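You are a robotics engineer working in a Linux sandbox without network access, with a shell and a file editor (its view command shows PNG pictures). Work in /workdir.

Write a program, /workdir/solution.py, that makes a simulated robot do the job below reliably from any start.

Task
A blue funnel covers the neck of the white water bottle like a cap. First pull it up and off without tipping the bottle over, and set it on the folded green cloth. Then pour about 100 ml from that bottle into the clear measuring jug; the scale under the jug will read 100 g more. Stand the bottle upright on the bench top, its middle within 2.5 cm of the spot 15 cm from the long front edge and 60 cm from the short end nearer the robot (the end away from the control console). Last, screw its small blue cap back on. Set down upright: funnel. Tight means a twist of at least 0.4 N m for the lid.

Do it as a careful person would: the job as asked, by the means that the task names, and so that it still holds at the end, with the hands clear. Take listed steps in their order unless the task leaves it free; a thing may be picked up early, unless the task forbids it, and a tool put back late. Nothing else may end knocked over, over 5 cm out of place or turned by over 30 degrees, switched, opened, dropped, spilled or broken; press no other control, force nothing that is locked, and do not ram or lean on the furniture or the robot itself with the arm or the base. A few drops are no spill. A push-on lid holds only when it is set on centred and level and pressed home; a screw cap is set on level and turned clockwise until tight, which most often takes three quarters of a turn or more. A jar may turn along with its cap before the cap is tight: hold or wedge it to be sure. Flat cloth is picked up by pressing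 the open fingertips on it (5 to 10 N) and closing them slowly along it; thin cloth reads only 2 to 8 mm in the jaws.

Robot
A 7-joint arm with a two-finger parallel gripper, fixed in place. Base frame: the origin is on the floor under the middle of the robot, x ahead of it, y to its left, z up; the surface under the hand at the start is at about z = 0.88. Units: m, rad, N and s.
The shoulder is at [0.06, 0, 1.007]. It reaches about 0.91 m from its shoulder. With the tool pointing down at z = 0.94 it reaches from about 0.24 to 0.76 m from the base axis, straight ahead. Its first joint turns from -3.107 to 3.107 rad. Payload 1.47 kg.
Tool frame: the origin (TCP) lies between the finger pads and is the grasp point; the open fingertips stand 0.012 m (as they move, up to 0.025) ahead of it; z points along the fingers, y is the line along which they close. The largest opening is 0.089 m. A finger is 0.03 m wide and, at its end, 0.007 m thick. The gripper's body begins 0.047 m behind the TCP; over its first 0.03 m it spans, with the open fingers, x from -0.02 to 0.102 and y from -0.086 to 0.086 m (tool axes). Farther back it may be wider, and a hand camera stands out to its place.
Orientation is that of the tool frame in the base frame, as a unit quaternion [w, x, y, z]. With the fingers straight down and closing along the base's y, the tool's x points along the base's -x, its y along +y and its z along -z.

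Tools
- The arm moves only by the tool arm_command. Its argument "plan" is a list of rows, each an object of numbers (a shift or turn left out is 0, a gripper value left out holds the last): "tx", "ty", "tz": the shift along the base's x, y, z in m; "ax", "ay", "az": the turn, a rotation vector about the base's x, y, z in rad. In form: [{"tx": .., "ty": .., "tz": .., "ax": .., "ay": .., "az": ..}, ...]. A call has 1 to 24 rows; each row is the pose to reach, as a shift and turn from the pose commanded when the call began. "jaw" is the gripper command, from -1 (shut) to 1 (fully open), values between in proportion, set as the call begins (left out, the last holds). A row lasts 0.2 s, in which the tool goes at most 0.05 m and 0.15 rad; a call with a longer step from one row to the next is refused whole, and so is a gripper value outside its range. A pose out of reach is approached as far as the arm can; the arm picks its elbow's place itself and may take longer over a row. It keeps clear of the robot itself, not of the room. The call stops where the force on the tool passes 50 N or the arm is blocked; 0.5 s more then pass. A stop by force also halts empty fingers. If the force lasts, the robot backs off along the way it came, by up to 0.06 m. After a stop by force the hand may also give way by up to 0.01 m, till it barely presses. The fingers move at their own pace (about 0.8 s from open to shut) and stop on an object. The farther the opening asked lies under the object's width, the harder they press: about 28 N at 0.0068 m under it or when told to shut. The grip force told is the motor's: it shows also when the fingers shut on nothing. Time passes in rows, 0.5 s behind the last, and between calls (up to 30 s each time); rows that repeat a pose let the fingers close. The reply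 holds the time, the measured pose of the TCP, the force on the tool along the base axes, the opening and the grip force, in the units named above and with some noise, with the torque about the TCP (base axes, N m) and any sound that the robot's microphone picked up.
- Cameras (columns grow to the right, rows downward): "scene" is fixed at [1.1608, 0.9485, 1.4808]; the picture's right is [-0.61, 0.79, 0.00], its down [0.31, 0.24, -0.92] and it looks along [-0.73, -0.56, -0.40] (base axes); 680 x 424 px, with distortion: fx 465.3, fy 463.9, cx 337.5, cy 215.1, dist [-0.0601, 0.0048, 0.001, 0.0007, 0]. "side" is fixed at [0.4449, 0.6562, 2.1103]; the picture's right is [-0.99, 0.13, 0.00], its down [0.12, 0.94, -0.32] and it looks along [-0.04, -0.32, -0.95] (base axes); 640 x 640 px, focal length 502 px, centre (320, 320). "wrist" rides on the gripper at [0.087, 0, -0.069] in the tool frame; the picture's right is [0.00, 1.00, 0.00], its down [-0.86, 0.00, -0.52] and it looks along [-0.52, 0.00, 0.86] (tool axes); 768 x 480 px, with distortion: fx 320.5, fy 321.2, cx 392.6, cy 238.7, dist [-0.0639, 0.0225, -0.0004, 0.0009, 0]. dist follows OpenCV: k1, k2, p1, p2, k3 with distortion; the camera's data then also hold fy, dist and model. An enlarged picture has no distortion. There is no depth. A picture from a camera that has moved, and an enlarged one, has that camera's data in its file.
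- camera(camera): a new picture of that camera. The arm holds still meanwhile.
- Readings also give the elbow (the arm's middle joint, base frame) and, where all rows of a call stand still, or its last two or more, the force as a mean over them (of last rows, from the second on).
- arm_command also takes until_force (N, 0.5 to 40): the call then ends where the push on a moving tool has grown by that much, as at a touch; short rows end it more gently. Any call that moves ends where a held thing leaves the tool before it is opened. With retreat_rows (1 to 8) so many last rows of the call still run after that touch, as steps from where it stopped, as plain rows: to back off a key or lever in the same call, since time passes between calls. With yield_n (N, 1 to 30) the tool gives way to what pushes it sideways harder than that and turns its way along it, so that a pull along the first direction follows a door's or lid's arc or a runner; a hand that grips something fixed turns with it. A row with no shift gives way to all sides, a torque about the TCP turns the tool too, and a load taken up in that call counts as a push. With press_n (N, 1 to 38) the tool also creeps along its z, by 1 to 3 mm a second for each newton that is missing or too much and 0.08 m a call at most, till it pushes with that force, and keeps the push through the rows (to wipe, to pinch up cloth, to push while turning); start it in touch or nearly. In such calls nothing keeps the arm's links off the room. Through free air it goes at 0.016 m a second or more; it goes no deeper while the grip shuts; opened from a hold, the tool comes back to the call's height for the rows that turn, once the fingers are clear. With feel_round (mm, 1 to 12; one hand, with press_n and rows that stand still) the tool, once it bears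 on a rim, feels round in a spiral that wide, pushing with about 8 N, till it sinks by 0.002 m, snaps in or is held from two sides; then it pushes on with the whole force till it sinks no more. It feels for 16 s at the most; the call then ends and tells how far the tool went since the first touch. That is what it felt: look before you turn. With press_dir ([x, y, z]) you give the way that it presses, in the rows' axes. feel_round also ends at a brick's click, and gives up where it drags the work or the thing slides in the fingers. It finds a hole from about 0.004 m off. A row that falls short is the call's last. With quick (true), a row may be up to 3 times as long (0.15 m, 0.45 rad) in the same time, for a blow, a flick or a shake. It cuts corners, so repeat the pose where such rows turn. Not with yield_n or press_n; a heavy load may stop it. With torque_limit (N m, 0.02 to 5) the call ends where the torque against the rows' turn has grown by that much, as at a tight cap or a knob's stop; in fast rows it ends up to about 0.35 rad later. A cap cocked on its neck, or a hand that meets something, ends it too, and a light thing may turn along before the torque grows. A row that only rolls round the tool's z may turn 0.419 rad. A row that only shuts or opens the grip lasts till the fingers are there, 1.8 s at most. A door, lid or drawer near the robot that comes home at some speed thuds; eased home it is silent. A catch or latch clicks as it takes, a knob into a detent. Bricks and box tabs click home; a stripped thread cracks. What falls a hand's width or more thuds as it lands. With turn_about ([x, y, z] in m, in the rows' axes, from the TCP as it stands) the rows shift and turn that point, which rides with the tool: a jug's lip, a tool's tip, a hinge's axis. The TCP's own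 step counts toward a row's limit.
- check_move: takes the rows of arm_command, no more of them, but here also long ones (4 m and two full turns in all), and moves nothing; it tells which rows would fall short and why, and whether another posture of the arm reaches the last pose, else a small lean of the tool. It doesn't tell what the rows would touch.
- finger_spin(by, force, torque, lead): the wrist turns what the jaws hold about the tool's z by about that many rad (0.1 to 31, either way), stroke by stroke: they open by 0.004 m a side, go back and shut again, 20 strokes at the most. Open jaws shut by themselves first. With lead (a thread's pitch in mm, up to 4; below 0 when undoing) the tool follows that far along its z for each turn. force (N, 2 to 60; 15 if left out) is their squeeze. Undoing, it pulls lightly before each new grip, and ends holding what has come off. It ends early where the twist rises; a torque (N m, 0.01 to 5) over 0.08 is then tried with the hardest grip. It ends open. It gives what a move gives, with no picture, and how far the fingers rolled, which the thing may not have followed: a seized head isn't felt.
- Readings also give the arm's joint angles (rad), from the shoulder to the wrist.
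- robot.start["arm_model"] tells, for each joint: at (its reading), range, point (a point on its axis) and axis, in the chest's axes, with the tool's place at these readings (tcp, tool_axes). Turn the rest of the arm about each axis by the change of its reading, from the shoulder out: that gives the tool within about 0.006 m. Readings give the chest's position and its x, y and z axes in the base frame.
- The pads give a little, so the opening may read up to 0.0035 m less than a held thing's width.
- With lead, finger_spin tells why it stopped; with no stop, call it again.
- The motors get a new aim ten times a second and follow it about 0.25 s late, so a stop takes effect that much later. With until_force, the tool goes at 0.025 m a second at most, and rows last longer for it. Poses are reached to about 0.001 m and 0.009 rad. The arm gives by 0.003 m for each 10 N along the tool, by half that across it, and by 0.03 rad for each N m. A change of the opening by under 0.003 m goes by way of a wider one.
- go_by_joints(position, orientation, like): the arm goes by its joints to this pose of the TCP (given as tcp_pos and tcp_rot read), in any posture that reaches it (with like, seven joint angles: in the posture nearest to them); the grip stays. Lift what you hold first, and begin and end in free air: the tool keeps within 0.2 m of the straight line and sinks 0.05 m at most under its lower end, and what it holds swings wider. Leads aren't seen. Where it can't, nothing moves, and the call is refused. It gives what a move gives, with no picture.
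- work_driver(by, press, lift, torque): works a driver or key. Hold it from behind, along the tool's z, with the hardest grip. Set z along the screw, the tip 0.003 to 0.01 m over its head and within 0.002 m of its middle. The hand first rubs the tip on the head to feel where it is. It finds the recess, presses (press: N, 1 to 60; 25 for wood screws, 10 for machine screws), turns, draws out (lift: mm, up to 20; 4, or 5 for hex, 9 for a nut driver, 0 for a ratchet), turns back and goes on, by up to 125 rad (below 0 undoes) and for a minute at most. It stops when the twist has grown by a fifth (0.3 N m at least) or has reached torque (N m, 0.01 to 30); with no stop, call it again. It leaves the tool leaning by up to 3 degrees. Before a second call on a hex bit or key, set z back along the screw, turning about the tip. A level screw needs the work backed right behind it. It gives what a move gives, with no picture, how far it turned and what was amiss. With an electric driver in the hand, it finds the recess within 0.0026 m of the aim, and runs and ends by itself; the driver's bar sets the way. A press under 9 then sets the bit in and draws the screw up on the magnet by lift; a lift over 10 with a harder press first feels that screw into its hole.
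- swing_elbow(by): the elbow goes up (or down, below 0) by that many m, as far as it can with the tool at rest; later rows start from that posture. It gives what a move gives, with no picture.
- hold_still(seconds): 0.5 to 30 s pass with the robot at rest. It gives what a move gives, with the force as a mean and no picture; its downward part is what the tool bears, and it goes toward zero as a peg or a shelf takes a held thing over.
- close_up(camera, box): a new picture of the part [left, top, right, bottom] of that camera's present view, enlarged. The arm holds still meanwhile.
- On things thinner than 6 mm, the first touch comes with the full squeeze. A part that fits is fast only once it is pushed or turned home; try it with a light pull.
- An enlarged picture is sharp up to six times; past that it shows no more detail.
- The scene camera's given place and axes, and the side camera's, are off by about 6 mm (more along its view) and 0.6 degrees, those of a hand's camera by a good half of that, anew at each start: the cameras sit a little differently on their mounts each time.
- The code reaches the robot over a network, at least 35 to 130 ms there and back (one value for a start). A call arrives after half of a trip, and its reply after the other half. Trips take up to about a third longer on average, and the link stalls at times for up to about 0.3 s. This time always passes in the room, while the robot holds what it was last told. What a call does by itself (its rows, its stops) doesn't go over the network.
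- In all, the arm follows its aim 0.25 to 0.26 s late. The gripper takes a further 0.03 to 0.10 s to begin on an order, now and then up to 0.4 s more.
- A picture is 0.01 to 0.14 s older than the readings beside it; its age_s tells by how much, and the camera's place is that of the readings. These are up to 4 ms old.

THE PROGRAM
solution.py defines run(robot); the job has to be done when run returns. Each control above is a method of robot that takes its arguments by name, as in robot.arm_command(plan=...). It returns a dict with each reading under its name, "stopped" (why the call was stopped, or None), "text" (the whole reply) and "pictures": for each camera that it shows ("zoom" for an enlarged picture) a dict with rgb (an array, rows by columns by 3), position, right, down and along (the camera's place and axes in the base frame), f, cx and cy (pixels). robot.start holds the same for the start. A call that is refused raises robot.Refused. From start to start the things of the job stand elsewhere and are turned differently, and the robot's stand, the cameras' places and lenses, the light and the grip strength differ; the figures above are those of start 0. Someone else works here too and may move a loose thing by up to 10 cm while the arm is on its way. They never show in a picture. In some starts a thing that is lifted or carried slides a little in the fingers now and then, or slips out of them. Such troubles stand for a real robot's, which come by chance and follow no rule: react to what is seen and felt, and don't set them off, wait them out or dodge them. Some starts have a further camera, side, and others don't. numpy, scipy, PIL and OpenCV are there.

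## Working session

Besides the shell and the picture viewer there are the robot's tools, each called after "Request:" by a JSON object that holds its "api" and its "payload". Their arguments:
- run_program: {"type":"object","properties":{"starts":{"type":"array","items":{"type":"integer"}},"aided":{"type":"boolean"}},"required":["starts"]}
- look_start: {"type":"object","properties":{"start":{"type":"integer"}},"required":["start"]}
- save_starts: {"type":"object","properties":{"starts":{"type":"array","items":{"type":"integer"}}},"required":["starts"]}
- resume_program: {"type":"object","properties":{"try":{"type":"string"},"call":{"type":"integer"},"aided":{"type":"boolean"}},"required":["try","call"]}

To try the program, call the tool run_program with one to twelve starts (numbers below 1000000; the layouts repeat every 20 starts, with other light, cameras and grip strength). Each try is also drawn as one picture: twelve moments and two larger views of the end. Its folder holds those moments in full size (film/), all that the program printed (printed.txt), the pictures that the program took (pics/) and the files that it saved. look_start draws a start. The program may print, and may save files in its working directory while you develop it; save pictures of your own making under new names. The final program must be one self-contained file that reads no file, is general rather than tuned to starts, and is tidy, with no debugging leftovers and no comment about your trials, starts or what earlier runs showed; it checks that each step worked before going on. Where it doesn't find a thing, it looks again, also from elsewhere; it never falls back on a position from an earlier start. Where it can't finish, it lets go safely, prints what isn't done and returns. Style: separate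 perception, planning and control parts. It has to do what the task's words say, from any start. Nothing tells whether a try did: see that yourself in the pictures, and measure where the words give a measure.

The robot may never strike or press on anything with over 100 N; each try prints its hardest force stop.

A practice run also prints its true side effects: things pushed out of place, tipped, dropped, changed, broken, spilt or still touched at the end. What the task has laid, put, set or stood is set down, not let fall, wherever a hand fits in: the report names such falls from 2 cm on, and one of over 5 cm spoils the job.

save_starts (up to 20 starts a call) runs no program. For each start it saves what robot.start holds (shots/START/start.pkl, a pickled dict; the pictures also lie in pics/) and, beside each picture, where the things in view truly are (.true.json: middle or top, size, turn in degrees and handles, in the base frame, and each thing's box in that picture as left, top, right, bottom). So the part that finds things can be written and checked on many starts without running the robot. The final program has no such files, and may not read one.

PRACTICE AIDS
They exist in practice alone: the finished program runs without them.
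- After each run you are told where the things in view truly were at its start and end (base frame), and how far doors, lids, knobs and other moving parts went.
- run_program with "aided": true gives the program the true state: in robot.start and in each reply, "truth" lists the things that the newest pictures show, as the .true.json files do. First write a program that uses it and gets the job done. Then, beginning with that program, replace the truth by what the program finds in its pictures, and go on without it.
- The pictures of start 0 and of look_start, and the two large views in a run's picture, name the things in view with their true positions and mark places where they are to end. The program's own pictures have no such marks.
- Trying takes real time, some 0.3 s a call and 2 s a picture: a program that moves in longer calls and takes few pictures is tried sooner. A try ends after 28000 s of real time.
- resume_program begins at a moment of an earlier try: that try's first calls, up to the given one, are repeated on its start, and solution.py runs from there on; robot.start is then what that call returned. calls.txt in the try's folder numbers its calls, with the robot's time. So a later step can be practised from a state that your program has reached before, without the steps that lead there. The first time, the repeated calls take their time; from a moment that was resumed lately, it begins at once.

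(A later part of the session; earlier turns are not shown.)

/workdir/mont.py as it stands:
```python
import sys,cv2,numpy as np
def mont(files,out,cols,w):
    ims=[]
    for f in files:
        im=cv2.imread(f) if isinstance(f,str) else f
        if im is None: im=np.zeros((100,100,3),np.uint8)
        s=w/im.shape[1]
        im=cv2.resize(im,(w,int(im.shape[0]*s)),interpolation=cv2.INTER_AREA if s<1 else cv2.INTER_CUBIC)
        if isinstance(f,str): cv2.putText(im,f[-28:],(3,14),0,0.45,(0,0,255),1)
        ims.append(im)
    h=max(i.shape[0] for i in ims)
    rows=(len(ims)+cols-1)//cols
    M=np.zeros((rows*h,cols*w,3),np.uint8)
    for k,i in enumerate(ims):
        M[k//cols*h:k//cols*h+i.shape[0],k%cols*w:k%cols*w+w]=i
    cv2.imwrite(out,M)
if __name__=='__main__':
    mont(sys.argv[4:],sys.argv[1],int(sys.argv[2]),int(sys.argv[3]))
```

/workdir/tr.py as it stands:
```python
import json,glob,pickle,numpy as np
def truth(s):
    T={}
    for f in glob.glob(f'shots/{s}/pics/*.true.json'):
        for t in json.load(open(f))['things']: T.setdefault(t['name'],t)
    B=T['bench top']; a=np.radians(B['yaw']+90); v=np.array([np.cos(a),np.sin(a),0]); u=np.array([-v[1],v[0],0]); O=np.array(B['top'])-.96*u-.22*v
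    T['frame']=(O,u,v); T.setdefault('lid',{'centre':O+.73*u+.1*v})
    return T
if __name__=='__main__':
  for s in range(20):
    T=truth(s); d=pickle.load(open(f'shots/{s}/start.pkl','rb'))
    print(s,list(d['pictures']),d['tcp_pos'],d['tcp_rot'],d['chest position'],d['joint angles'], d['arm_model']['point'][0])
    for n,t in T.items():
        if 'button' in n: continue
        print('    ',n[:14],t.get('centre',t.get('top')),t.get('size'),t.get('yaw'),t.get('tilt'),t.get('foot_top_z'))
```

```bash
cd /workdir; cat src/d_plan.py
```

```text
# ======================================================================================
# Planning: where the arm can go
# ======================================================================================

# Balls that fill the hand, in the tool frame: x, y, z and radius.
HAND_BALLS = np.array([[0, 0, -0.13, 0.045], [0, 0, -0.09, 0.04], [0.045, 0, -0.08, 0.03], [0.08, 0, -0.075, 0.028],
                       [0.075, 0.03, -0.075, 0.025], [0.075, -0.03, -0.075, 0.025],
                       [0, 0.055, -0.06, 0.028], [0, -0.055, -0.06, 0.028]])


@dataclass
class Room:
    """What the arm must keep off: the bench behind its front edge, and things as (middle of the top, radius)."""
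    things: list
    corner: np.ndarray = None
    inward: np.ndarray = None

    def clearance(self, centres, radii):
        over = centres[:, 2] - BENCH_Z - SCALE_HEIGHT / 2
        before = -1.0 if self.corner is None else (self.corner - centres) @ self.inward
        gaps = [np.maximum(over, before)]
        for top, radius in self.things:
            beside, above = norm(centres[:, :2] - top[:2], axis=1) - radius, centres[:, 2] - top[2]
            gaps.append(np.hypot(np.maximum(beside, 0), np.maximum(above, 0)))
        return (np.min(gaps, axis=0) - radii).min()


@dataclass
class Way:
    """A route (poses joined by straight moves) that serves a choice, with its least margin and its end postures."""
    choice: object
    route: list
    margin: float
    first: np.ndarray
    last: np.ndarray


class ArmModel:
    """The arm's kinematics, to judge routes before going them."""

    def __init__(self, start):
        model, chest = start["arm_model"], np.array(start["chest position"])
        self.rest, self.limits = np.array(model["at"]), np.array(model["range"])
        self.points = np.array(model["point"]) + chest
        self.directions = np.array(model["axis"]) / norm(model["axis"], axis=1)[:, None]
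        self.tcp, self.tool = np.array(model["tcp"]) + chest, np.array(model["tool_axes"]).T
        self.shoulder = self.points[1]

    def radial(self, point):
        return bearing(point - self.shoulder)

    def forward(self, joints):
        """The tool's pose, the joints' places and the Jacobian (turns weighted as at 0.3 m)."""
        rotation, shift = np.eye(3), np.zeros(3)
        points, directions = np.empty((7, 3)), np.empty((7, 3))
        for i, angle in enumerate(joints - self.rest):
            points[i], directions[i] = rotation @ self.points[i] + shift, rotation @ self.directions[i]
            rotation = rotation @ turn(self.directions[i] * angle)
            shift = points[i] - rotation @ self.points[i]
        tcp = rotation @ self.tcp + shift
        return (tcp, rotation @ self.tool), points, np.vstack([np.cross(directions, tcp - points).T, 0.3 * directions.T])

    def solve(self, pose, joints, easing=0):
        """Joints for a pose, or None. For some rounds the elbow is eased upward and the joints off their limits."""
        for attempt in range(easing + 15):
            (tcp, tool), points, jacobian = self.forward(joints)
            error = np.r_[pose[0] - tcp, 0.3 * turn_vector(pose[1] @ tool.T)]
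            if attempt >= easing and np.abs(error).max() < 1e-3:
                return joints
            inverse = jacobian.T @ np.linalg.inv(jacobian @ jacobian.T + 1e-4 * np.eye(6))
            change = inverse @ error
            if attempt < easing:
                wish = np.clip(joints, self.limits[:, 0] + 0.5, self.limits[:, 1] - 0.5) - joints
                wish[:3] += np.cross(jacobian[3:, :3].T / 0.3, points[3] - points[:3])[:, 2]
                change += wish - inverse @ jacobian @ wish
            change *= min(1.0, 0.4 / (np.abs(change).max() + 1e-9))
            joints = np.clip(joints + change, self.limits[:, 0] + 0.03, self.limits[:, 1] - 0.03)
        return None

    def postures(self, pose):
        """Elbow-up postures for a pose, with the wrist bent down, left and right."""
        found = []
        for side in (0, 1, -1):
            joints = np.array([self.radial(pose[0]) + 0.6 * side, -0.2, 0.0, 2.0, -1.4 * side, 1.3, 0.0])
            tool = self.forward(joints)[0][1]
            joints[6] = bearing(tool.T @ pose[1][:, 0])
            joints = self.solve(pose, joints, easing=25)
            if joints is not None and all(np.abs(joints - other).max() > 0.5 for other in found):
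                found.append(joints)
        return found

    def margin(self, joints, room):
        """1 or more for a posture well off things, limits, a straight arm and wrist; 0 or less for one that won't do."""
        (tcp, tool), points, _ = self.forward(joints)
        elbow, wrist = points[3], points[5]
        centres = np.vstack([np.linspace(elbow, wrist, 6), points[6], tcp + HAND_BALLS[:, :3] @ tool.T])
        radii = np.r_[np.full(7, 0.055), HAND_BALLS[:, 3]]
        trunk = norm(centres[5:] - np.minimum(self.shoulder, at_height(self.shoulder, 0) + centres[5:, 2:] * UP), axis=1)
        return min(room.clearance(centres, radii) / 0.025, (trunk - radii[5:] - 0.08).min() / 0.03,
                   np.abs(self.limits - joints[:, None]).min() / 0.25, (joints[3] - 0.3) / 0.3, 0.2 + abs(joints[5]) / 0.5)

    def follow(self, joints, route, room):
        """The least margin along a route that begins in this posture, and the last posture."""
        least, pose = np.inf, self.forward(joints)[0]
        for goal in route:
            for pose in steps_between(pose, goal, 0.05, 0.2):
                joints = self.solve(pose, joints, easing=1)
                least = -1.0 if joints is None else min(least, self.margin(joints, room))
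                if least <= 0:
                    return least, None
        return least, joints

    def judged(self, options, room, joints=None):
        """Each (choice, route) as a Way, begun in the given posture or else in each posture at its first pose."""
        for choice, route in options:
            for first in self.postures(route[0]) if joints is None else [joints]:
                margin, last = self.follow(first, route, room)
                yield Way(choice, route, margin, first, last)


def best_first(ways):
    """The ways that will do: those with ample margin in the given order, then the rest by their margin."""
    tight = []
    for way in ways:
        if way.margin >= 1:
            yield way
        elif way.margin > 0:
            tight.append(way)
    yield from sorted(tight, key=lambda way: -way.margin)


# ======================================================================================
# Planning: the poses of the job
# ======================================================================================

FUNNEL_GRIP_HEIGHT = 0.11
BOTTLE_GRIP_HEIGHT, BOTTLE_GRIP_PITCH, BOTTLE_CARRY_LIFT = 0.09, rad(5), 0.175
FINGERTIP = 0.0225
CAP_GRIP_HEIGHT = FINGERTIP + 0.004


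def around(middle, *degrees):
    return [middle + rad(offset) for offset in degrees]


def raised(pose, z):
    return at_height(pose[0], max(pose[0][2], z)), pose[1]


def survey_poses(model):
    """Views over all that lies ahead, then views with the wrist rolled, which show up errors of the camera's mount."""
    foot = at_height(model.shoulder, BENCH_Z)
    wide = [(foot + 0.36 * heading(azimuth) + 0.5 * UP, tool_axes(azimuth, rad(45))) for azimuth in rad([-45, 65, 10])]
    middle = foot + 0.42 * heading(rad(10)) + 0.4 * UP, tool_axes(rad(10), rad(80))
    return wide + [rolled(middle, angle) for angle in rad([-90, 90, 155])]


def view_options(model, target, distance, lowest, swing=0):
    """Poses, none under the lowest height, that aim the tool and so the camera at a target."""
    for pitch in rad([60, 75, 45, 30]):
        for azimuth in around(model.radial(target) + rad(swing), 0, 25, -25):
            pose = backed((target, tool_axes(azimuth, pitch)), max(distance, (lowest - target[2]) / np.sin(pitch)))
            yield pose, [pose]


def search_targets(model, last_seen):
    """Places to aim at, each with a swing of the view: round where a thing was last seen, then all over the bench."""
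    if last_seen is not None:
        yield from ((last_seen, swing) for swing in (0, 50, -50))
    for radius in (0.5, 0.75):
        for azimuth in rad([0, 35, -35, 70, -70, 100]):
            yield at_height(model.shoulder, BENCH_Z) + radius * heading(azimuth), 0


def funnel_grip(foot, azimuth, pitch):
    return foot + UP * FUNNEL_GRIP_HEIGHT, tool_axes(azimuth, pitch)


def funnel_put_options(model, cloth, pitch, carry_z):
    """Ways to the cloth that begin where it shows beyond the held funnel, and ways to leave it."""
    for azimuth in around(model.radial(cloth), 0, -15, 15, -30, 30):
        pose = funnel_grip(cloth, azimuth, pitch)
        yield pose, [raised(shifted(pose, -0.2 * heading(azimuth)), carry_z),
                     shifted(pose, 0.06 * UP - 0.03 * heading(azimuth)), shifted(pose, 0.02 * UP), pose, backed(pose, 0.16)]


def funnel_pick_options(model, foot, cloth, safe_z):
    """Grips on the spout, each with the way there and on to the cloth."""
    for pitch in rad([40, 33, 47, 26, 55]):
        for azimuth in around(model.radial(foot), 0, -20, 20, -40, 40):
            grip = funnel_grip(foot, azimuth, pitch)
            far = backed(grip, 0.15)
            lifted = shifted(grip, UP * (0.088 if foot[2] > BENCH_Z + FUNNEL_SEAT / 2 else 0.06))
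            onward = next(funnel_put_options(model, cloth, pitch, lifted[0][2]))[1]
            yield grip, [raised(far, safe_z), far, backed(grip, 0.07), grip, lifted] + onward


@dataclass
class BottleHold:
    """How the bottle sits in the hand: its ring in the tool frame, and the tool's pitch that holds it upright."""
    ring: np.ndarray
    pitch: float

    @classmethod
    def intended(cls):
        ring = UP * (RING_HEIGHT - BOTTLE_GRIP_HEIGHT) + 0.004 * heading(0.0)
        return cls(ring @ tool_axes(0.0, BOTTLE_GRIP_PITCH), BOTTLE_GRIP_PITCH)

    def upright(self, foot, azimuth):
        axes = tool_axes(azimuth, self.pitch)
        return foot + UP * RING_HEIGHT - axes @ self.ring, axes

    def tilted(self, lip, azimuth, toward, tilt):
        tip = turn(np.cross(UP, heading(toward)) * tilt)
        axes = tip @ tool_axes(azimuth, self.pitch)
        ring = lip - tip @ (UP * (BOTTLE_HEIGHT - RING_HEIGHT) + NECK_RADIUS * heading(toward))
        return ring - axes @ self.ring, axes

    def masked(self, picture):
        up = picture.tool @ tool_axes(0.0, self.pitch)[2]
        return picture.hiding(BOTTLE_PROFILE, picture.tcp + picture.tool @ self.ring - up * RING_HEIGHT, up)


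@dataclass
class Pour:
    """A way to pour: the bottle tips along toward, while the tool points to one side of that, along azimuth."""
    jug: np.ndarray
    front: np.ndarray
    toward: float
    azimuth: float

    def pose(self, hold, tilt):
        stages = rad([0, 45, 60, 70])
        over = 0.048 + np.interp(tilt, stages, [0.15, 0.08, 0.025, 0.0])
        short = 0.012 + np.interp(tilt, stages, [0.1, 0.05, 0.0, 0.0])
        lip = self.jug + 0.018 * self.front - short * heading(self.toward) + over * UP
        return hold.tilted(lip, self.azimuth, self.toward, tilt)

    def way(self, hold, start, end):
        count = int(np.ceil(abs(end - start) / rad(10)))
        return [self.pose(hold, tilt) for tilt in np.linspace(start, end, max(count, 1) + 1)[1:]]

    def lookout(self, hold):
        """Where the jug shows beside the upright bottle."""
        side = self.azimuth + rad(60) * np.sign(self.toward - self.azimuth)
        return hold.upright(at_height(self.jug - 0.2 * heading(side), BENCH_Z + BOTTLE_CARRY_LIFT), self.azimuth)

    def route(self, hold):
        return [self.lookout(hold), self.pose(hold, 0.0)] + self.way(hold, 0.0, rad(95))

    def shows(self, hold, picture, display):
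        """Whether the display's digits stay in view past the bottle and the jug while the water runs."""
        middle, along = display
        digits = level_grid(middle, middle[2], np.array([-0.031, 0.014]), np.array([-0.012, 0.014]), along)
        for tilt in rad([76, 88]):
            view = hold.masked(picture.as_from(self.pose(hold, tilt)))
            rays = view.rays(view.project(digits))
            if not view.sees(digits).all() or outline_gaps(view.place, rays, self.jug - UP * JUG_HEIGHT, JUG_PROFILE).min() < 0:
                return False
        return True


def pour_options(hold, jug, display, picture):
    """Ways to pour from the display's side of the scale, first those that keep the display in view."""
    front = -heading(display[1] + np.pi / 2)
    angles = [(-55, 28), (-65, 28), (-45, 28), (-65, 20), (-35, 36), (-25, 40), (-15, 45), (5, -42), (-5, -50), (20, -40),
              (40, -28), (-75, 28), (-85, 28)]
    pours = [Pour(jug, front, *around(bearing(-front), toward, toward + side)) for toward, side in angles]
    pours.sort(key=lambda pour: not pour.shows(hold, picture, display))
    return [(pour, pour.route(hold)) for pour in pours]


def bottle_put_options(model, hold, foot):
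    """Ways to stand the held bottle at a place and to leave it; gone backwards, they pick it up."""
    for azimuth in around(model.radial(foot), -55, 55, -40, 40, -70, 70, -25, 25, -85, 85, 0):
        pose = hold.upright(foot, azimuth)
        back = backed(pose, 0.11)
        yield pose, [shifted(pose, UP * BOTTLE_CARRY_LIFT), pose, backed(pose, 0.075),
                     shifted(back, UP * 0.12), shifted(back, UP * 0.21)]


def bottle_pick_ways(model, room, foot, spot, pours):
    """Ways to the bottle from which the arm can go on, without a change of posture, to a pour and to the spot."""
    hold = BottleHold.intended()
    for pour in model.judged(pours, room):
        if pour.margin > 0:
            pick, put = [next(best_first(model.judged(bottle_put_options(model, hold, place), room, pour.first)), None)
                         for place in (foot, spot)]
            if pick and put:
                yield Way(pick.choice, pick.route[::-1] + pour.route + [pour.route[0]] + put.route,
                          min(pour.margin, pick.margin, put.margin), pick.last, put.last)


def bottle_repick_options(model, foot, spot):
    """Ways to pick the bottle up and stand it on the spot."""
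    hold = BottleHold.intended()
    for (grip, leave), (_, put) in zip(bottle_put_options(model, hold, foot), bottle_put_options(model, hold, spot)):
        yield grip, leave[::-1] + put


def cap_grip(foot, azimuth, pitch=np.pi / 2):
    """The pose for the cap. A leaning tool keeps its fingertips as far off the bench as an upright one."""
    axes = tool_axes(azimuth, pitch)
    tips = foot + UP * (CAP_GRIP_HEIGHT - FINGERTIP) + (0.01 * UP + 0.006 * heading(azimuth)) * np.cos(pitch)
    return tips - FINGERTIP * axes[:, 2], axes


def cap_pick_options(model, foot, safe_z):
    """Grips from straight above, each reached by way of two opposite views."""
    for offset in rad([90, -90, 60, -60, 120, -120, 30, -30, 150, -150]):
        grip = cap_grip(foot, model.radial(foot) + offset)
        views = [rolled(raised(grip, BENCH_Z + BOTTLE_HEIGHT + 0.035), angle * np.sign(offset)) for angle in rad([180, 90, 0])]
        yield grip, [raised(views[0], safe_z)] + views + [backed(grip, 0.06), grip]


def cap_shift_options(model, foot, place, safe_z):
    """Grips, leaning ones too, that take the cap to another place on the bench."""
    for pitch in rad([90, 60, 45]):
        for azimuth in around(model.radial(foot), 0, -45, 45, -90, 90, -135, 135):
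            grip, put = cap_grip(foot, azimuth, pitch), cap_grip(place, azimuth, pitch)
            far = backed(grip, 0.17)
            yield grip, [raised(far, safe_z), far, backed(grip, 0.07), grip,
                         shifted(grip, 0.015 * UP), shifted(put, 0.015 * UP), backed(put, 0.17)]


def free_place(start, taken, room):
    """A place in the bench's front strip, near start and on a straight way from it, well off the taken places."""
    def leeway(place):
        nearest = min(apart(point, other) - min(apart(start, other), 0.1) for other in taken
                      for point in np.linspace(start, place, 10))
        return min(min(apart(place, other) for other in taken), 0.15) + 5 * min(nearest, 0) - 0.1 * apart(place, start)

    places = [start + reach * heading(angle) for reach in (0.06, 0.1, 0.14, 0.18) for angle in rad(np.arange(0, 360, 15))]
    return max((place for place in places if 0.04 < (place - room.corner) @ room.inward < 0.22), key=leeway)
```

```bash
cd /workdir; cat src/e_ctl.py src/f_job.py
```

```text
# ======================================================================================
# Control
# ======================================================================================

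MOST_ROWS = 24
FULL_OPENING = 0.089


class Arm:
    """Moves the arm to absolute poses, and keeps the latest readings."""

    def __init__(self, robot):
        self.robot = robot
        self.readings = robot.start

    @property
    def pose(self):
        return pose_of(self.readings)

    @property
    def joints(self):
        return np.array(self.readings["joint angles"])

    @property
    def opening(self):
        return self.readings["gripper_width"]

    @staticmethod
    def _rows(poses, origin):
        return [dict(zip(("tx", "ty", "tz", "ax", "ay", "az"),
                         map(float, np.r_[position - origin[0], turn_vector(axes @ origin[1].T)])))
                for position, axes in poses]

    def is_at(self, pose, distance, angle):
        return norm(self.pose[0] - pose[0]) < distance and norm(turn_vector(self.pose[1] @ pose[1].T)) < angle

    def send(self, route, step=0.045, angle=0.14, settle=0, **options):
        """Goes along a route as far as it can; gives the reason if the robot stopped it."""
        origin, path = self.pose, []
        for start, end in zip([origin] + route, route):
            path += steps_between(start, end, step, angle)
        path += route[-1:] * settle
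        for first in range(0, len(path), MOST_ROWS):
            part = path[first:first + MOST_ROWS]
            self.readings = self.robot.arm_command(plan=self._rows(part, origin), **options)
            if self.readings["stopped"] or not self.is_at(part[-1], 0.015, 0.1):
                break
            origin = part[-1]
        return self.readings["stopped"]

    def move(self, *route, step=0.045, angle=0.14, settle=2, **options):
        stopped = self.send(list(route), step, angle, settle, **options)
        if stopped or not self.is_at(route[-1], 0.005, 0.05):
            raise Trouble(f"a move did not arrive ({stopped or 'out of reach'})")

    def creep(self, *route):
        """A slow move that gives up at the lightest touch."""
        self.move(*route, step=0.005, until_force=2.5)

    def touch_down(self, depth, force):
        """Sinks until the hand or what it holds meets something; tells whether it did."""
        return bool(self.send([shifted(self.pose, -depth * UP)], step=0.002, until_force=force))

    def can_go(self, route):
        return "every row is in reach" in self.robot.check_move(plan=self._rows(route[:MOST_ROWS], self.pose))["text"]

    def jump(self, pose, joints):
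        """Goes to a pose and posture by the joints; tells whether it got there."""
        x, y, z, w = Rotation.from_matrix(pose[1]).as_quat().tolist()
        try:
            self.readings = self.robot.go_by_joints(position=pose[0].tolist(), orientation=[w, x, y, z], like=joints.tolist())
        except self.robot.Refused:
            return False
        self.rest(0.5)
        return self.is_at(pose, 0.01, 0.05)

    def rest(self, seconds):
        """Holds still; gives the mean force on the tool."""
        self.readings = self.robot.hold_still(seconds=seconds)
        return np.array(self.readings["mean force"])

    def set_jaws(self, opening):
        self.readings = self.robot.arm_command(plan=[{}] * 3, jaw=2 * opening / FULL_OPENING - 1)
        return self.opening

    def ease_sideways(self):
        """Gives way to a sideways push, such as a grip that closed off centre."""
        push = at_height(self.rest(0.5), 0.0)
        if norm(push) > 1.0:
            self.send([shifted(self.pose, np.clip(0.00025 * push, -0.003, 0.003))], settle=1)


class Eye:
    """Takes pictures with the wrist camera."""

    def __init__(self, robot, arm):
        self.robot, self.arm = robot, arm
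        self.latest = Picture(robot.start["pictures"]["wrist"], robot.start, np.zeros(6))

    def look(self):
        self.latest = Picture(self.robot.camera(camera="wrist")["pictures"]["wrist"], self.arm.readings, self.latest.mount)
        return self.latest

    def zoom(self, point, radius):
        """An enlarged picture of what lies within radius of a point."""
        view = self.latest.as_from(self.arm.pose)
        rim = view.project(point + radius * np.vstack([np.eye(3), -np.eye(3)]))
        half = view.size / 2 * np.clip((np.ptp(rim, axis=0) / view.size).max(), 1 / 6, 0.95)
        middle = np.clip(view.project(point), half, view.size - half)
        reply = self.robot.close_up(camera="wrist", box=np.r_[middle - half, middle + half].astype(int).tolist())
        return Picture(reply["pictures"]["zoom"], self.arm.readings, view.mount, view.balance)


# ======================================================================================
# The job
# ======================================================================================

GRIP_WIDTHS = {"funnel": (0.008, 0.026), "bottle": (0.064, 0.076), "cap": (0.029, 0.038)}
FINDERS = {"funnel": find_funnel, "cloth": find_cloth, "cap": find_cap, "bottle": find_bottle}
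CAP_OPENING = 0.053
GRAMS_PER_NEWTON = 1000 / 9.81


class Job:
    """The steps. Each begins by looking and ends by checking, so that it can be run again after trouble."""

    def __init__(self, robot):
        self.robot = robot
        self.arm = Arm(robot)
        self.eye = Eye(robot, self.arm)
        self.model = ArmModel(robot.start)
        self.places = {}
        self.bench = self.spot = self.display = None
        self.held = self.home = None
        self.hold = self.pitch_error = None
        self.empty_reading = self.full_weight = None

    # ---------------------------------------------------------------- getting about

    def room(self, without=()):
        shapes = {"funnel": (FUNNEL_HEIGHT, 0.02), "bottle": (CAPPED_HEIGHT, BOTTLE_RADIUS), "jug": (0.0, 0.072)}
        things = [(self.places[name] + height * UP, radius) for name, (height, radius) in shapes.items()
                  if name in self.places and name not in without]
        return Room(things) if self.bench is None else Room(things, self.bench[0], self.bench[2])

    @property
    def safe_z(self):
        """The height from which the arm may swing by its joints."""
        return 0.11 + max([top[2] for top, _ in self.room().things], default=BENCH_Z + FUNNEL_SEAT + FUNNEL_HEIGHT)

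    def rise(self):
        position, axes = self.arm.pose
        if position[2] < self.safe_z - 0.01:
            routes = [[raised((position, axes), self.safe_z - 0.07),
                       (at_height(position - inward * heading(self.model.radial(position)), self.safe_z), axes)]
                      for inward in (0.0, 0.06, 0.12, -0.06)]
            self.arm.move(*next(filter(self.arm.can_go, routes), routes[0]))

    def enter(self, ways):
        """Swings the empty hand to the beginning of the best way that the arm can really go."""
        self.rise()
        for way in islice(best_first(ways), 10):
            if self.arm.jump(way.route[0], way.first) and (len(way.route) == 1 or self.arm.can_go(way.route[1:])):
                return way
        raise Trouble("no way found for the arm")

    def choose(self, options):
        """The best way on from the present posture."""
        for way in best_first(self.model.judged(options, self.room(without=[self.held]), self.arm.joints)):
            if self.arm.can_go(way.route):
                return way
        raise Trouble(f"no way found for the arm with the {self.held}")

    # ---------------------------------------------------------------- looking

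    def view(self, target, distance=0.24, swing=0):
        self.enter(self.model.judged(view_options(self.model, target, distance, self.safe_z, swing), self.room()))
        return self.eye.look()

    def search(self, name, find, last_seen=None):
        """Looks from one place after another until find gives something."""
        for target, swing in search_targets(self.model, last_seen):
            try:
                found = find([self.view(target, swing=swing)])
            except Trouble:
                continue
            if found is not None:
                return found
        raise Trouble(f"the {name} was not found")

    def locate(self, name):
        self.places[name] = self.search(name, FINDERS[name], self.places.get(name))
        return self.places[name]

    def survey(self):
        """Calibrates the camera and finds the things and the bench's edges."""
        pictures = [self.eye.latest]
        for pose in survey_poses(self.model):
            if any(self.arm.jump(pose, joints) for joints in self.model.postures(pose)):
                pictures.append(self.eye.look())
        calibrate_mount(pictures)
        for name in ("funnel", "cloth", "cap"):
            found = FINDERS[name](pictures)
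            self.places[name] = self.locate(name) if found is None else found
        self.places["bottle"] = at_height(self.places["funnel"], BENCH_Z)
        self.display = find_display(pictures) or self.search("scale", find_display)
        self.places["jug"] = at_height(self.plate(), BENCH_Z + SCALE_HEIGHT + JUG_HEIGHT)

        def find_edges(more):
            pictures.extend(more)
            return find_bench(pictures, self.places.values())

        self.bench = find_edges([]) or self.search("bench's corner", find_edges, self.display[0])
        corner, along, inward = self.bench
        self.spot = corner + SPOT_FROM_END * along + SPOT_FROM_FRONT * inward

    def plate(self):
        middle, along = self.display
        return middle + DISPLAY_TO_PLATE * heading(along + np.pi / 2)

    # ---------------------------------------------------------------- picking up and setting down

    def approach(self, name, ways_to, stages):
        """Goes along the first stages of a way to a thing, looking at each; starts over if it is not where it was.

        Gives the way, shifted to where the thing was last seen.
        """
        for _ in range(5):
            planned = self.places[name]
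            way = self.enter(ways_to(planned))
            shift = np.zeros(3)
            for stage, pose in enumerate(way.route[:stages]):
                if stage:
                    pose = shifted(pose, shift)
                    (self.arm.creep if pose[0][2] < BENCH_Z + BOTTLE_HEIGHT else self.arm.move)(pose)
                seen = FINDERS[name]([self.eye.look()])
                if seen is None or norm(seen - planned) > 0.015:
                    break
                self.places[name], shift = seen, seen - planned
            else:
                return [shifted(pose, shift) for pose in way.route]
            if stage:
                self.arm.move(*way.route[stage - 1::-1])
            self.places[name] = self.locate(name) if seen is None else seen
        raise Trouble(f"the {name} could not be approached")

    def grip(self, name):
        self.home = self.arm.pose
        self.arm.set_jaws(0.0)
        self.held = name
        self.check_grip()
        self.arm.ease_sideways()

    def check_grip(self):
        least, most = GRIP_WIDTHS[self.held]
        if not least < self.arm.opening < most:
            raise Trouble(f"the {self.held} is not in the hand")

    def carry(self, *route):
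        self.arm.move(*route, step=0.03, angle=0.1)
        self.check_grip()

    def release(self):
        self.arm.set_jaws(CAP_OPENING if self.held == "cap" else FULL_OPENING)
        self.held = None

    def lower(self, pose):
        """Lowers the held thing at a pose until it is borne; gives how far above the pose that was."""
        self.carry(shifted(pose, 0.02 * UP))
        if not self.arm.touch_down(0.04, 5.0 if self.held == "bottle" else 2.5):
            raise Trouble(f"the {self.held} met nothing to stand on")
        return self.arm.pose[0][2] - pose[0][2]

    def let_go(self):
        """Puts what is in the hand back where it was taken from, and draws the hand clear."""
        if self.held and GRIP_WIDTHS[self.held][0] < self.arm.opening:
            if apart(self.arm.pose[0], self.home[0]) > 0.01:
                z = max(self.arm.pose[0][2], self.home[0][2] + (BOTTLE_CARRY_LIFT if self.held == "bottle" else 0.03))
                self.arm.move(raised(self.arm.pose, z), raised(self.home, z), step=0.03, angle=0.1)
            if self.arm.pose[0][2] > self.home[0][2] + 0.03:
                self.arm.move(shifted(self.home, 0.03 * UP), step=0.03)
            self.arm.touch_down(0.045, 3.0)
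        self.release()
        if self.arm.pose[0][2] < self.safe_z - 0.01:
            self.arm.send([backed(self.arm.pose, 0.08)], step=0.02)
        self.rise()
        self.arm.set_jaws(FULL_OPENING)

    # ---------------------------------------------------------------- the funnel

    def move_funnel(self):
        def ways_to(foot):
            options = funnel_pick_options(self.model, foot, self.places["cloth"], self.safe_z)
            return self.model.judged(options, self.room(without=["funnel"]))

        route = self.approach("funnel", ways_to, 3)
        if self.places["funnel"][2] > BENCH_Z + FUNNEL_SEAT / 2:
            self.places["bottle"] = at_height(self.places["funnel"], BENCH_Z)
        self.arm.creep(route[3])
        self.grip("funnel")
        self.carry(raised(self.arm.pose, route[4][0][2]))

        position, axes = self.arm.pose
        for _ in range(3):
            way = self.choose(funnel_put_options(self.model, self.places["cloth"], np.arcsin(-axes[2, 2]), position[2]))
            self.carry(way.route[0])
            seen = find_cloth([self.eye.look()])
            if seen is None or apart(seen, self.places["cloth"]) < 0.012:
                break
            self.places["cloth"] = seen
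        self.carry(way.route[1])
        self.lower(way.choice)
        self.release()
        self.places["funnel"] = way.choice[0] - FUNNEL_GRIP_HEIGHT * UP
        self.arm.move(backed(self.arm.pose, 0.16), step=0.02)
        self.check_funnel()

    def check_funnel(self):
        picture = self.eye.look()
        for name in ("funnel", "cloth"):
            seen = FINDERS[name]([picture])
            self.places[name] = self.locate(name) if seen is None else seen
        if apart(self.places["funnel"], self.places["cloth"]) > CLOTH_SIDE / 2 - FUNNEL_RADIUS + 0.005:
            raise Trouble("the funnel is not on the cloth")

    # ---------------------------------------------------------------- the bottle

    def pick_bottle(self, ways_to):
        route = self.approach("bottle", ways_to, 3)
        self.arm.creep(route[3])
        self.grip("bottle")
        self.pitch_error = None
        self.check_hold()
        self.carry(shifted(self.arm.pose, 0.03 * UP))
        self.check_hold()
        self.carry(raised(self.arm.pose, route[4][0][2]))

    def check_hold(self):
        """Sees how the bottle sits in the hand now; gives the picture with the bottle masked out."""
        picture = self.eye.look()
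        found = find_held_ring(picture)
        if found is None:
            raise Trouble("the bottle is not seen in the hand")
        if self.pitch_error is None:
            self.pitch_error = found[1] - np.arcsin(-picture.tool[2, 2])
        self.hold = BottleHold(found[0], found[1] - self.pitch_error)
        return self.hold.masked(picture)

    def read_jug(self, pictures):
        """Where the jug stands, with the scale read anew; or None."""
        jug = find_jug(pictures, self.plate())
        picture = self.eye.zoom(self.display[0], 0.05)
        self.display = find_display([picture]) or find_display(pictures) or self.display
        reading = read_scale(picture, self.display)
        if jug is None or reading is None:
            return None
        if self.empty_reading is None:
            self.empty_reading = reading
        return jug

    def pour_water(self):
        self.places["jug"] = self.search("jug on its scale", self.read_jug, self.places["jug"])
        self.locate("bottle")

        def ways_to(foot):
            pours = pour_options(BottleHold.intended(), self.places["jug"], self.display, self.eye.latest)
            return bottle_pick_ways(self.model, self.room(without=["bottle"]), foot, self.spot, pours)

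        self.pick_bottle(ways_to)
        for _ in range(4):
            pour = self.choose(pour_options(self.hold, self.places["jug"], self.display, self.eye.latest)).choice
            self.carry(pour.lookout(self.hold))
            seen = find_jug([self.check_hold()], self.plate())
            if seen is None:
                raise Trouble("the jug is not seen from the bottle")
            self.places["jug"] = seen
            if apart(seen, pour.jug) < 0.01:
                return self.tip_out(pour)
        raise Trouble("the jug does not stay put")

    def poured(self):
        """Grams poured: by the scale where it can be read, else by what the bottle has lost in weight."""
        reading = read_scale(self.eye.zoom(self.display[0], 0.045), self.display)
        weight = -self.arm.rest(8.0 if reading is None else 0.5)[2]
        lost = (self.full_weight - weight) * GRAMS_PER_NEWTON
        if reading is None:
            return lost
        if abs(reading - self.empty_reading - lost) > 70:
            raise Trouble("the scale does not gain what the bottle loses")
        return reading - self.empty_reading

    def tip_out(self, pour):
        """Tips the bottle step by step, allowing for the water that is still to come, until enough is in the jug."""
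        grams_per_degree, flow_lag = 20.0, 3.0
        tilt = rad(60)
        self.carry(pour.pose(self.hold, 0.0), *pour.way(self.hold, 0.0, tilt))
        try:
            if self.full_weight is None:
                self.full_weight = -self.arm.rest(12.0)[2]
            self.check_hold()
            while (grams := self.poured()) < POUR_GRAMS - 3:
                first, rate = grams, 0.0
                while grams + 0.8 * rate < POUR_GRAMS:
                    to_come = POUR_GRAMS + 4 - grams - flow_lag * rate
                    degrees = 2.0 if grams < first + 2 and to_come > 60 else np.clip(0.5 * to_come / grams_per_degree, 0.0, 1.0)
                    tilt += rad(max(degrees, 0.2 if rate < 0.7 else 0.0))
                    if tilt > rad(100):
                        raise Trouble("too little water runs out")
                    before, time = grams, self.arm.readings["clock"]
                    self.arm.move(pour.pose(self.hold, tilt), settle=0)
                    grams = self.poured()
                    rate = max(grams - before, 0.0) / (self.arm.readings["clock"] - time)
                tilt -= rad(5)
                self.arm.move(pour.pose(self.hold, tilt))
                self.arm.rest(2.0)
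        finally:
            self.arm.move(*pour.way(self.hold, tilt, 0.0), pour.lookout(self.hold), step=0.03, angle=0.1)

    def stand_bottle(self):
        if self.held is None:
            if apart(self.locate("cap"), self.spot) < BOTTLE_RADIUS + CAP_RADIUS + 0.02:
                self.shift_cap()
            self.locate("bottle")
            self.pick_bottle(lambda foot: self.model.judged(bottle_repick_options(self.model, foot, self.spot),
                                                            self.room(without=["bottle"])))
        way = self.choose(bottle_put_options(self.model, self.hold, self.spot))
        azimuth = bearing(way.choice[1][:, 2])
        self.carry(way.route[0], shifted(way.choice, 0.05 * UP))
        self.check_hold()
        if self.lower(self.hold.upright(self.spot, azimuth)) > CAP_HEIGHT / 2:
            raise Trouble("something lies on the bottle's spot")
        self.release()
        self.places["bottle"] = self.spot
        self.arm.move(backed(self.arm.pose, 0.075), step=0.015)
        self.arm.move(*way.route[3:])
        self.check_bottle(find_bottle([self.eye.look()]))

    def check_bottle(self, seen):
        self.places["bottle"] = self.locate("bottle") if seen is None else seen
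        if apart(self.places["bottle"], self.spot) > 0.012:
            raise Trouble("the bottle is not on its spot")

    # ---------------------------------------------------------------- the cap

    def shift_cap(self):
        """Takes the cap to a place with room round it."""
        taken = [self.spot] + [self.places[name] for name in ("bottle", "funnel", "cloth", "jug")]

        def ways_to(foot):
            options = cap_shift_options(self.model, foot, free_place(foot, taken, self.room()), self.safe_z)
            return self.model.judged(options, self.room())

        self.arm.set_jaws(CAP_OPENING)
        route = self.approach("cap", ways_to, 3)
        self.arm.creep(route[3])
        self.grip("cap")
        self.carry(route[4], route[5])
        self.arm.touch_down(0.03, 2.5)
        self.release()
        self.places["cap"] = self.places["cap"] + at_height(route[5][0] - route[4][0], 0.0)
        self.arm.move(route[6], step=0.02)

    def centre_on(self, name, views, height):
        """Where a thing stands, as the mean of two opposite views, in which the camera's errors cancel; or None."""
        seen = []
        for route in views:
            self.arm.move(*route)
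            seen.append(FINDERS[name]([self.eye.zoom(self.places[name] + height * UP, 0.045)]))
            if seen[-1] is None or apart(seen[-1], self.places[name]) > 0.012:
                return None
        self.places[name] = np.mean(seen, axis=0)
        return self.places[name]

    def pick_cap(self):
        self.arm.set_jaws(CAP_OPENING)
        for _ in range(4):
            planned = self.locate("cap")
            ways = list(islice(best_first(self.model.judged(cap_pick_options(self.model, planned, self.safe_z), self.room())), 4))
            if not ways:
                self.shift_cap()
                continue
            route = self.enter(ways).route
            foot = self.centre_on("cap", [route[1:2], route[2:4]], CAP_HEIGHT / 2)
            if foot is None:
                continue
            self.arm.move(shifted(route[4], foot - planned))
            seen = find_cap([self.eye.look()])
            if seen is not None and apart(seen, foot) < 0.005:
                break
            self.arm.move(route[3])
        else:
            raise Trouble("the cap could not be approached")
        self.arm.creep(shifted(route[5], foot - planned + 0.008 * UP))
        if not self.arm.touch_down(0.025, 3.0) or self.arm.pose[0][2] > route[5][0][2] + 0.004:
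            raise Trouble("the fingers did not reach the bench beside the cap")
        self.tips_on_bench = self.arm.pose[0][2]
        self.arm.move(shifted(self.arm.pose, (CAP_GRIP_HEIGHT - FINGERTIP) * UP))
        self.grip("cap")

    def set_cap_on(self):
        self.pick_cap()
        radial = self.model.radial(self.places["bottle"])
        over = self.places["bottle"] + (BOTTLE_HEIGHT + 0.025) * UP
        views = [cap_grip(over, azimuth) for azimuth in around(radial, 0, -30, 60, 150)]
        self.carry(raised(self.arm.pose, views[0][0][2]))
        foot = self.centre_on("bottle", [views[:2], views[2:]], RING_HEIGHT)
        if foot is None:
            raise Trouble("the bottle's neck is not where it was")
        self.check_grip()
        self.carry(cap_grip(foot + (BOTTLE_HEIGHT + 0.004) * UP, radial + rad(150)))

    def screw_cap(self):
        self.set_cap_on()
        raise SystemExit


def run(robot):
    job = Job(robot)
    steps = [("find the things", job.survey), ("set the funnel on the cloth", job.move_funnel),
             ("pour the water", job.pour_water), ("stand the bottle on its spot", job.stand_bottle),
             ("screw the cap on", job.screw_cap)]
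    for number, (what, step) in enumerate(steps):
        for _ in range(4):
            try:
                step()
                break
            except (Trouble, robot.Refused) as trouble:
                print(f"Trouble as I tried to {what}: {trouble}")
                job.let_go()
        else:
            print("Not done: " + "; ".join(what for what, _ in steps[number:]))
            return
    print("Done.")
```

```bash
cd /workdir; ls runs/016_start0 runs/016_start0/*/ | head -80; grep -n -E '^==|!!|read_scale|held_ring|REFUSED|way|real' runs/016_start0/log.txt | cut -c1-170
```

```text
runs/016_start0:
calls.txt
film
film.png
log.txt
pics
printed.txt
solution.py

runs/016_start0/film/:
00_0s.png
01_18s.png
02_55s.png
03_77s.png
04_96s.png
05_115s.png
06_129s.png
07_152s.png
08_180s.png
09_224s.png
10_263s.png
11_310s.png

runs/016_start0/pics/:
000_scene.json
000_scene.png
000_side.json
000_side.png
000_wrist.json
000_wrist.png
004_wrist.json
004_wrist.png
007_wrist.json
007_wrist.png
011_wrist.json
011_wrist.png
015_wrist.json
015_wrist.png
019_wrist.json
019_wrist.png
022_wrist.json
022_wrist.png
027_wrist.json
027_wrist.png
029_wrist.json
029_wrist.png
032_wrist.json
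032_wrist.png
041_wrist.json
041_wrist.png
048_wrist.json
048_wrist.png
055_wrist.json
055_wrist.png
056_zoom.json
056_zoom.png
059_wrist.json
059_wrist.png
064_wrist.json
064_wrist.png
068_wrist.json
068_wrist.png
072_wrist.json
072_wrist.png
075_wrist.json
075_wrist.png
080_wrist.json
080_wrist.png
084_wrist.json
084_wrist.png
087_wrist.json
087_wrist.png
091_wrist.json
091_wrist.png
096_wrist.json
096_wrist.png
098_wrist.json
098_wrist.png
109_wrist.json
109_wrist.png
1:== survey
29:== move_funnel
30:== enter
35:   way 1.14 [ 0.3 -0.8 -0.   2.2  0.   1.  -0. ] 
49:== choose
51:   way 1.36 [ 0.3 -0.5  0.   2.2  0.   0.7 -0. ] 
64:== check_funnel
68:== pour_water
69:== search jug on its scale
70:== enter
75:   way 2.81 [-0.2 -0.7 -0.   2.   0.   1.3 -0. ] 
80:   > read_scale 160
81:== search bottle
82:== enter
85:   way 2.65 [ 0.3 -0.9 -0.   2.3  0.   1.2 -0. ] 
88:== pick_bottle
89:== enter
93:   way 1.34 [ 0.2 -0.3  0.8  2.2 -1.2  1.5  1.9] 
96:== search bottle
97:== enter
100:   way 2.65 [ 0.3 -0.9 -0.   2.3  0.   1.2 -0. ] 
103:== enter
107:   way 1.34 [ 0.2 -0.3  0.8  2.2 -1.2  1.5  1.9] 
114:== search bottle
115:== enter
118:   way 2.65 [ 0.3 -0.9 -0.   2.3  0.   1.2 -0. ] 
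121:== enter
125:   way 1.34 [ 0.2 -0.3  0.8  2.2 -1.2  1.5  1.9] 
140:   > find_held_ring (array([ 0.0798,  0.0024, -0.0058]), np.float64(0.04517538097069464))
144:   > find_held_ring None
145:!! pick_bottle the bottle is not seen in the hand
146:!! pour_water the bottle is not seen in the hand
147:== let_go
155:== pour_water
156:== search jug on its scale
157:== enter
160:   way 2.77 [-0.2 -0.7 -0.   2.   0.   1.3 -0. ] 
165:   > read_scale 160
166:== search bottle
167:== enter
170:   way 2.65 [ 0.3 -0.9 -0.   2.3  0.   1.2 -0. ] 
173:== pick_bottle
174:== enter
178:   way 1.35 [ 0.2 -0.4  0.8  2.2 -1.2  1.5  1.9] 
192:   > find_held_ring (array([ 0.0816,  0.0026, -0.0053]), np.float64(0.041837767575355914))
196:   > find_held_ring (array([ 0.0816,  0.0025, -0.0052]), np.float64(0.04928648579397866))
199:== choose
201:   way 1.39 [ 0.  -0.3  0.7  2.3 -1.4  1.3  2.1] (-55, 28)
205:   > find_held_ring (array([ 0.0818,  0.0022, -0.0057]), np.float64(0.041902707587020645))
207:== tip_out
212:   > find_held_ring (array([ 0.0827,  0.002 , -0.0067]), np.float64(0.03733843402051262))
214:   > read_scale 160
219:   > read_scale 160
224:   > read_scale 160
229:   > read_scale 160
234:   > read_scale 160
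239:   > read_scale 160
244:   > read_scale 160
249:   > read_scale 160
254:   > read_scale 160
259:   > read_scale 160
264:   > read_scale 165
269:   > read_scale 185
274:   > read_scale 202
279:   > read_scale 219
283:   > read_scale 239
287:   > read_scale 248
291:   > read_scale 258
297:   > read_scale 259
301:== stand_bottle
302:== choose
304:   way 1.5 [-0.1 -0.5  0.5  2.5 -1.6  0.8  2.1] 
308:   > find_held_ring (array([ 0.0809,  0.0023, -0.0143]), np.float64(0.1351439997669418))
319:== screw_cap
320:== set_cap_on
321:== pick_cap
323:== search cap
324:== enter
327:   way 2.37 [ 0.7 -0.7 -0.   2.2  0.   1.1 -0. ] 
330:== enter
334:   way 1.39 [ 0.7  0.5 -0.   0.7  0.   1.9  1.6] 
363:real 881
```

```bash
cd /workdir; cat dev/off.py; cat dev/lib.py | head -70
```

```text
"""offline helpers: load recorded pictures as solution Pictures"""
import sys,glob,json,pickle,cv2,numpy as np,types,time
sys.path.insert(0,'/workdir')
np.set_printoptions(precision=4,suppress=True,linewidth=200)
from tr import truth
from mont import mont
S=types.ModuleType('S'); exec(compile(''.join(open(f).read() for f in sorted(glob.glob('/workdir/src/*.py'))),'sol','exec'),S.__dict__)
from scipy.spatial.transform import Rotation as Rot
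def reply(f,p,R,w=.0889):
    d=json.load(open(f.replace('.png','.json'))); d['rgb']=cv2.imread(f)[...,::-1].copy(); q=Rot.from_matrix(R).as_quat()
    return dict(tcp_pos=p,tcp_rot=[q[3],*q[:3]],gripper_width=w,pictures={'wrist':d})
CM=np.array([[0,1,0],[-.8558,0,-.5174],[-.5174,0,.8558]]).T
def loadpic(f,mount,w=.0889,balance=None):
    d=json.load(open(f.replace('.png','.json'))); A=np.array([d['right'],d['down'],d['along']]).T
    u,_,v=np.linalg.svd(A@CM.T); R=u@v; p=np.array(d['position'])-R@[.087,0,-.0695]
    r=reply(f,p,R,w); return S.Picture(r['pictures']['wrist'],r,mount,balance)
ST=[22,24,25,27,28,31,32,34,37,39]
def survey(s):
    m=np.zeros(6); return [loadpic(f,m) for f in sorted(glob.glob(f'/workdir/runs/014_start{s}/pics/*_wrist.png'))]
def bgr(p): return np.clip(p.rgb[...,::-1],0,255).astype(np.uint8).copy()
ST2=[22,24,25,27,34,37,39]
def axes(d):
    u,_,v=np.linalg.svd(np.array([d['right'],d['down'],d['along']]).T); return u@v
def data(s):
    L,T=pickle.load(open(f'/workdir/runs/015_start{s}/data.pkl','rb')); m=np.zeros(6); D={}; last=None
    p0,R0=S.pose_of(L[0][1]); d0=L[0][1]['pictures']['wrist']; Rm=R0.T@axes(d0); tm=R0.T@(d0['position']-p0)
    for tag,r in L:
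        d=r['pictures']['zoom' if tag=='zoom' else 'wrist']; R=axes(d)@Rm.T; q=Rot.from_matrix(R).as_quat()
        p=S.Picture(d,dict(tcp_pos=d['position']-R@tm,tcp_rot=[q[3],*q[:3]],gripper_width=.0889),m,last.balance if tag=='zoom' else None)
        last=p; D.setdefault(tag,[]).append(p)
    return D
import numpy as np, cv2, json, pickle, os
from scipy.spatial.transform import Rotation as Rot
np.set_printoptions(precision=4,suppress=True,linewidth=200)
Z=np.array([0,0,1.])
def qR(q): return Rot.from_quat([q[1],q[2],q[3],q[0]]).as_matrix()
def Rq(R):
    q=Rot.from_matrix(R).as_quat(); return [float(q[3]),*map(float,q[:3])]
def rot(ax,a):
    x,y,z=ax; K=np.array([[0,-z,y],[z,0,-x],[-y,x,0]]); return np.eye(3)+np.sin(a)*K+(1-np.cos(a))*K@K
def rv(R): return Rot.from_matrix(R).as_rotvec()
def hd(a): return np.array([np.cos(a),np.sin(a),0])
def tool(az,pitch,roll=0):
    z=np.array([np.cos(az)*np.cos(pitch),np.sin(az)*np.cos(pitch),-np.sin(pitch)])
    x=np.array([np.cos(az)*np.sin(pitch),np.sin(az)*np.sin(pitch),np.cos(pitch)])
    return np.column_stack([x,np.cross(z,x),z])@rot(Z,roll)
class Kin:
    def __init__(s,st):
        m=st['arm_model']; s.at=np.array(m['at']); s.rng=np.array(m['range']); c=np.array(st['chest position'])
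        s.P=np.array(m['point'])+c; s.A=np.array(m['axis']); s.A/=np.linalg.norm(s.A,axis=1)[:,None]
        s.tcp=np.array(m['tcp'])+c; s.R0=np.array(m['tool_axes']).T
    def fk(s,q):
        R=np.eye(3);t=np.zeros(3);P=np.zeros((7,3));A=np.zeros((7,3))
        for i in range(7):
            P[i]=R@s.P[i]+t;A[i]=R@s.A[i]
            Ri=rot(s.A[i],q[i]-s.at[i]); t=t+R@(s.P[i]-Ri@s.P[i]); R=R@Ri
        return R@s.tcp+t,R@s.R0,P,A
    def ik(s,p,R,q,it=60,up=0.):
        q=np.array(q,float)
        for k in range(it):
            p0,R0,P,A=s.fk(q)
            e=np.r_[p-p0,0.3*rv(R@R0.T)]
            J=np.vstack([np.cross(A,p0-P).T,0.3*A.T])
            Ji=J.T@np.linalg.inv(J@J.T+1e-4*np.eye(6))
            d=Ji@e
            g=np.zeros(7)
            if up and k<it-10:
                g[:3]=up*np.cross(A[:3],P[3]-P[:3])[:,2]
                g+=np.maximum(0,s.rng[:,0]+.4-q)-np.maximum(0,q-s.rng[:,1]+.4)
                d+=g-Ji@(J@g)
            elif np.abs(e).max()<1e-4: break
            m=np.abs(d).max()
            q=np.clip(q+d*min(1,.4/max(m,1e-9)),s.rng[:,0]+.03,s.rng[:,1]-.03)
        return q,np.abs(e).max()<1e-3
class Arm:
    def __init__(s,r,verbose=True):
        s.r=r; s.v=verbose; s.take(r.start); s.kin=Kin(pickle.load(open('/workdir/shots/0/start.pkl','rb')))
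    def take(s,r,tag=''):
        s.last=r; s.p=np.array(r['tcp_pos']); s.R=qR(r['tcp_rot']); s.q=np.array(r['joint angles'])
        if s.v and tag:
            ex={k:v for k,v in r.items() if k not in('stopped','text','clock','tcp_pos','tcp_rot','ft_force','torque','gripper_width','grip_force','joint angles','elbow','chest position','chest axes','truth','pictures',"joints allow a turn about the tool's z of")}
            print(tag,r['clock'],r['stopped'],r['tcp_pos'],'F',r['ft_force'],'T',r['torque'],'w',r['gripper_width'],r['grip_force'],'q',np.round(s.q,2),ex)
        return r
    def rows(s,poses,step=.045,turn=.14):
        rows=[];p0,R0=s.p,s.R
        for p,R in poses:
            d=np.array(p)-p0; w=rv(R@R0.T)
            n=int(max(1,np.ceil(np.linalg.norm(d)/step),np.ceil(np.linalg.norm(w)/turn)))
            for i in range(1,n+1):
                rows.append(dict(zip(['tx','ty','tz','ax','ay','az'],map(float,np.r_[p0+d*i/n-s.p,rv(Rot.from_rotvec(w*i/n).as_matrix()@R0@s.R.T)]))))
            p0,R0=np.array(p),R
        return rows
    def path(s,poses,step=.045,turn=.14,hold=0,tag='go',**k):
        rows=s.rows(poses,step,turn); rows+=[rows[-1]]*hold
        while len(rows)>24:
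            s.take(s.r.arm_command(plan=rows[:24],**k),tag)
            assert len(poses)==1
            rows=s.rows(poses,step,turn)
        return s.take(s.r.arm_command(plan=rows,**k),tag)
    def go(s,p,R=None,**k): return s.path([(np.array(p),s.R if R is None else R)],**k)
    def jaw(s,j): return s.take(s.r.arm_command(plan=[{}]*5,jaw=j),'jaw')
```

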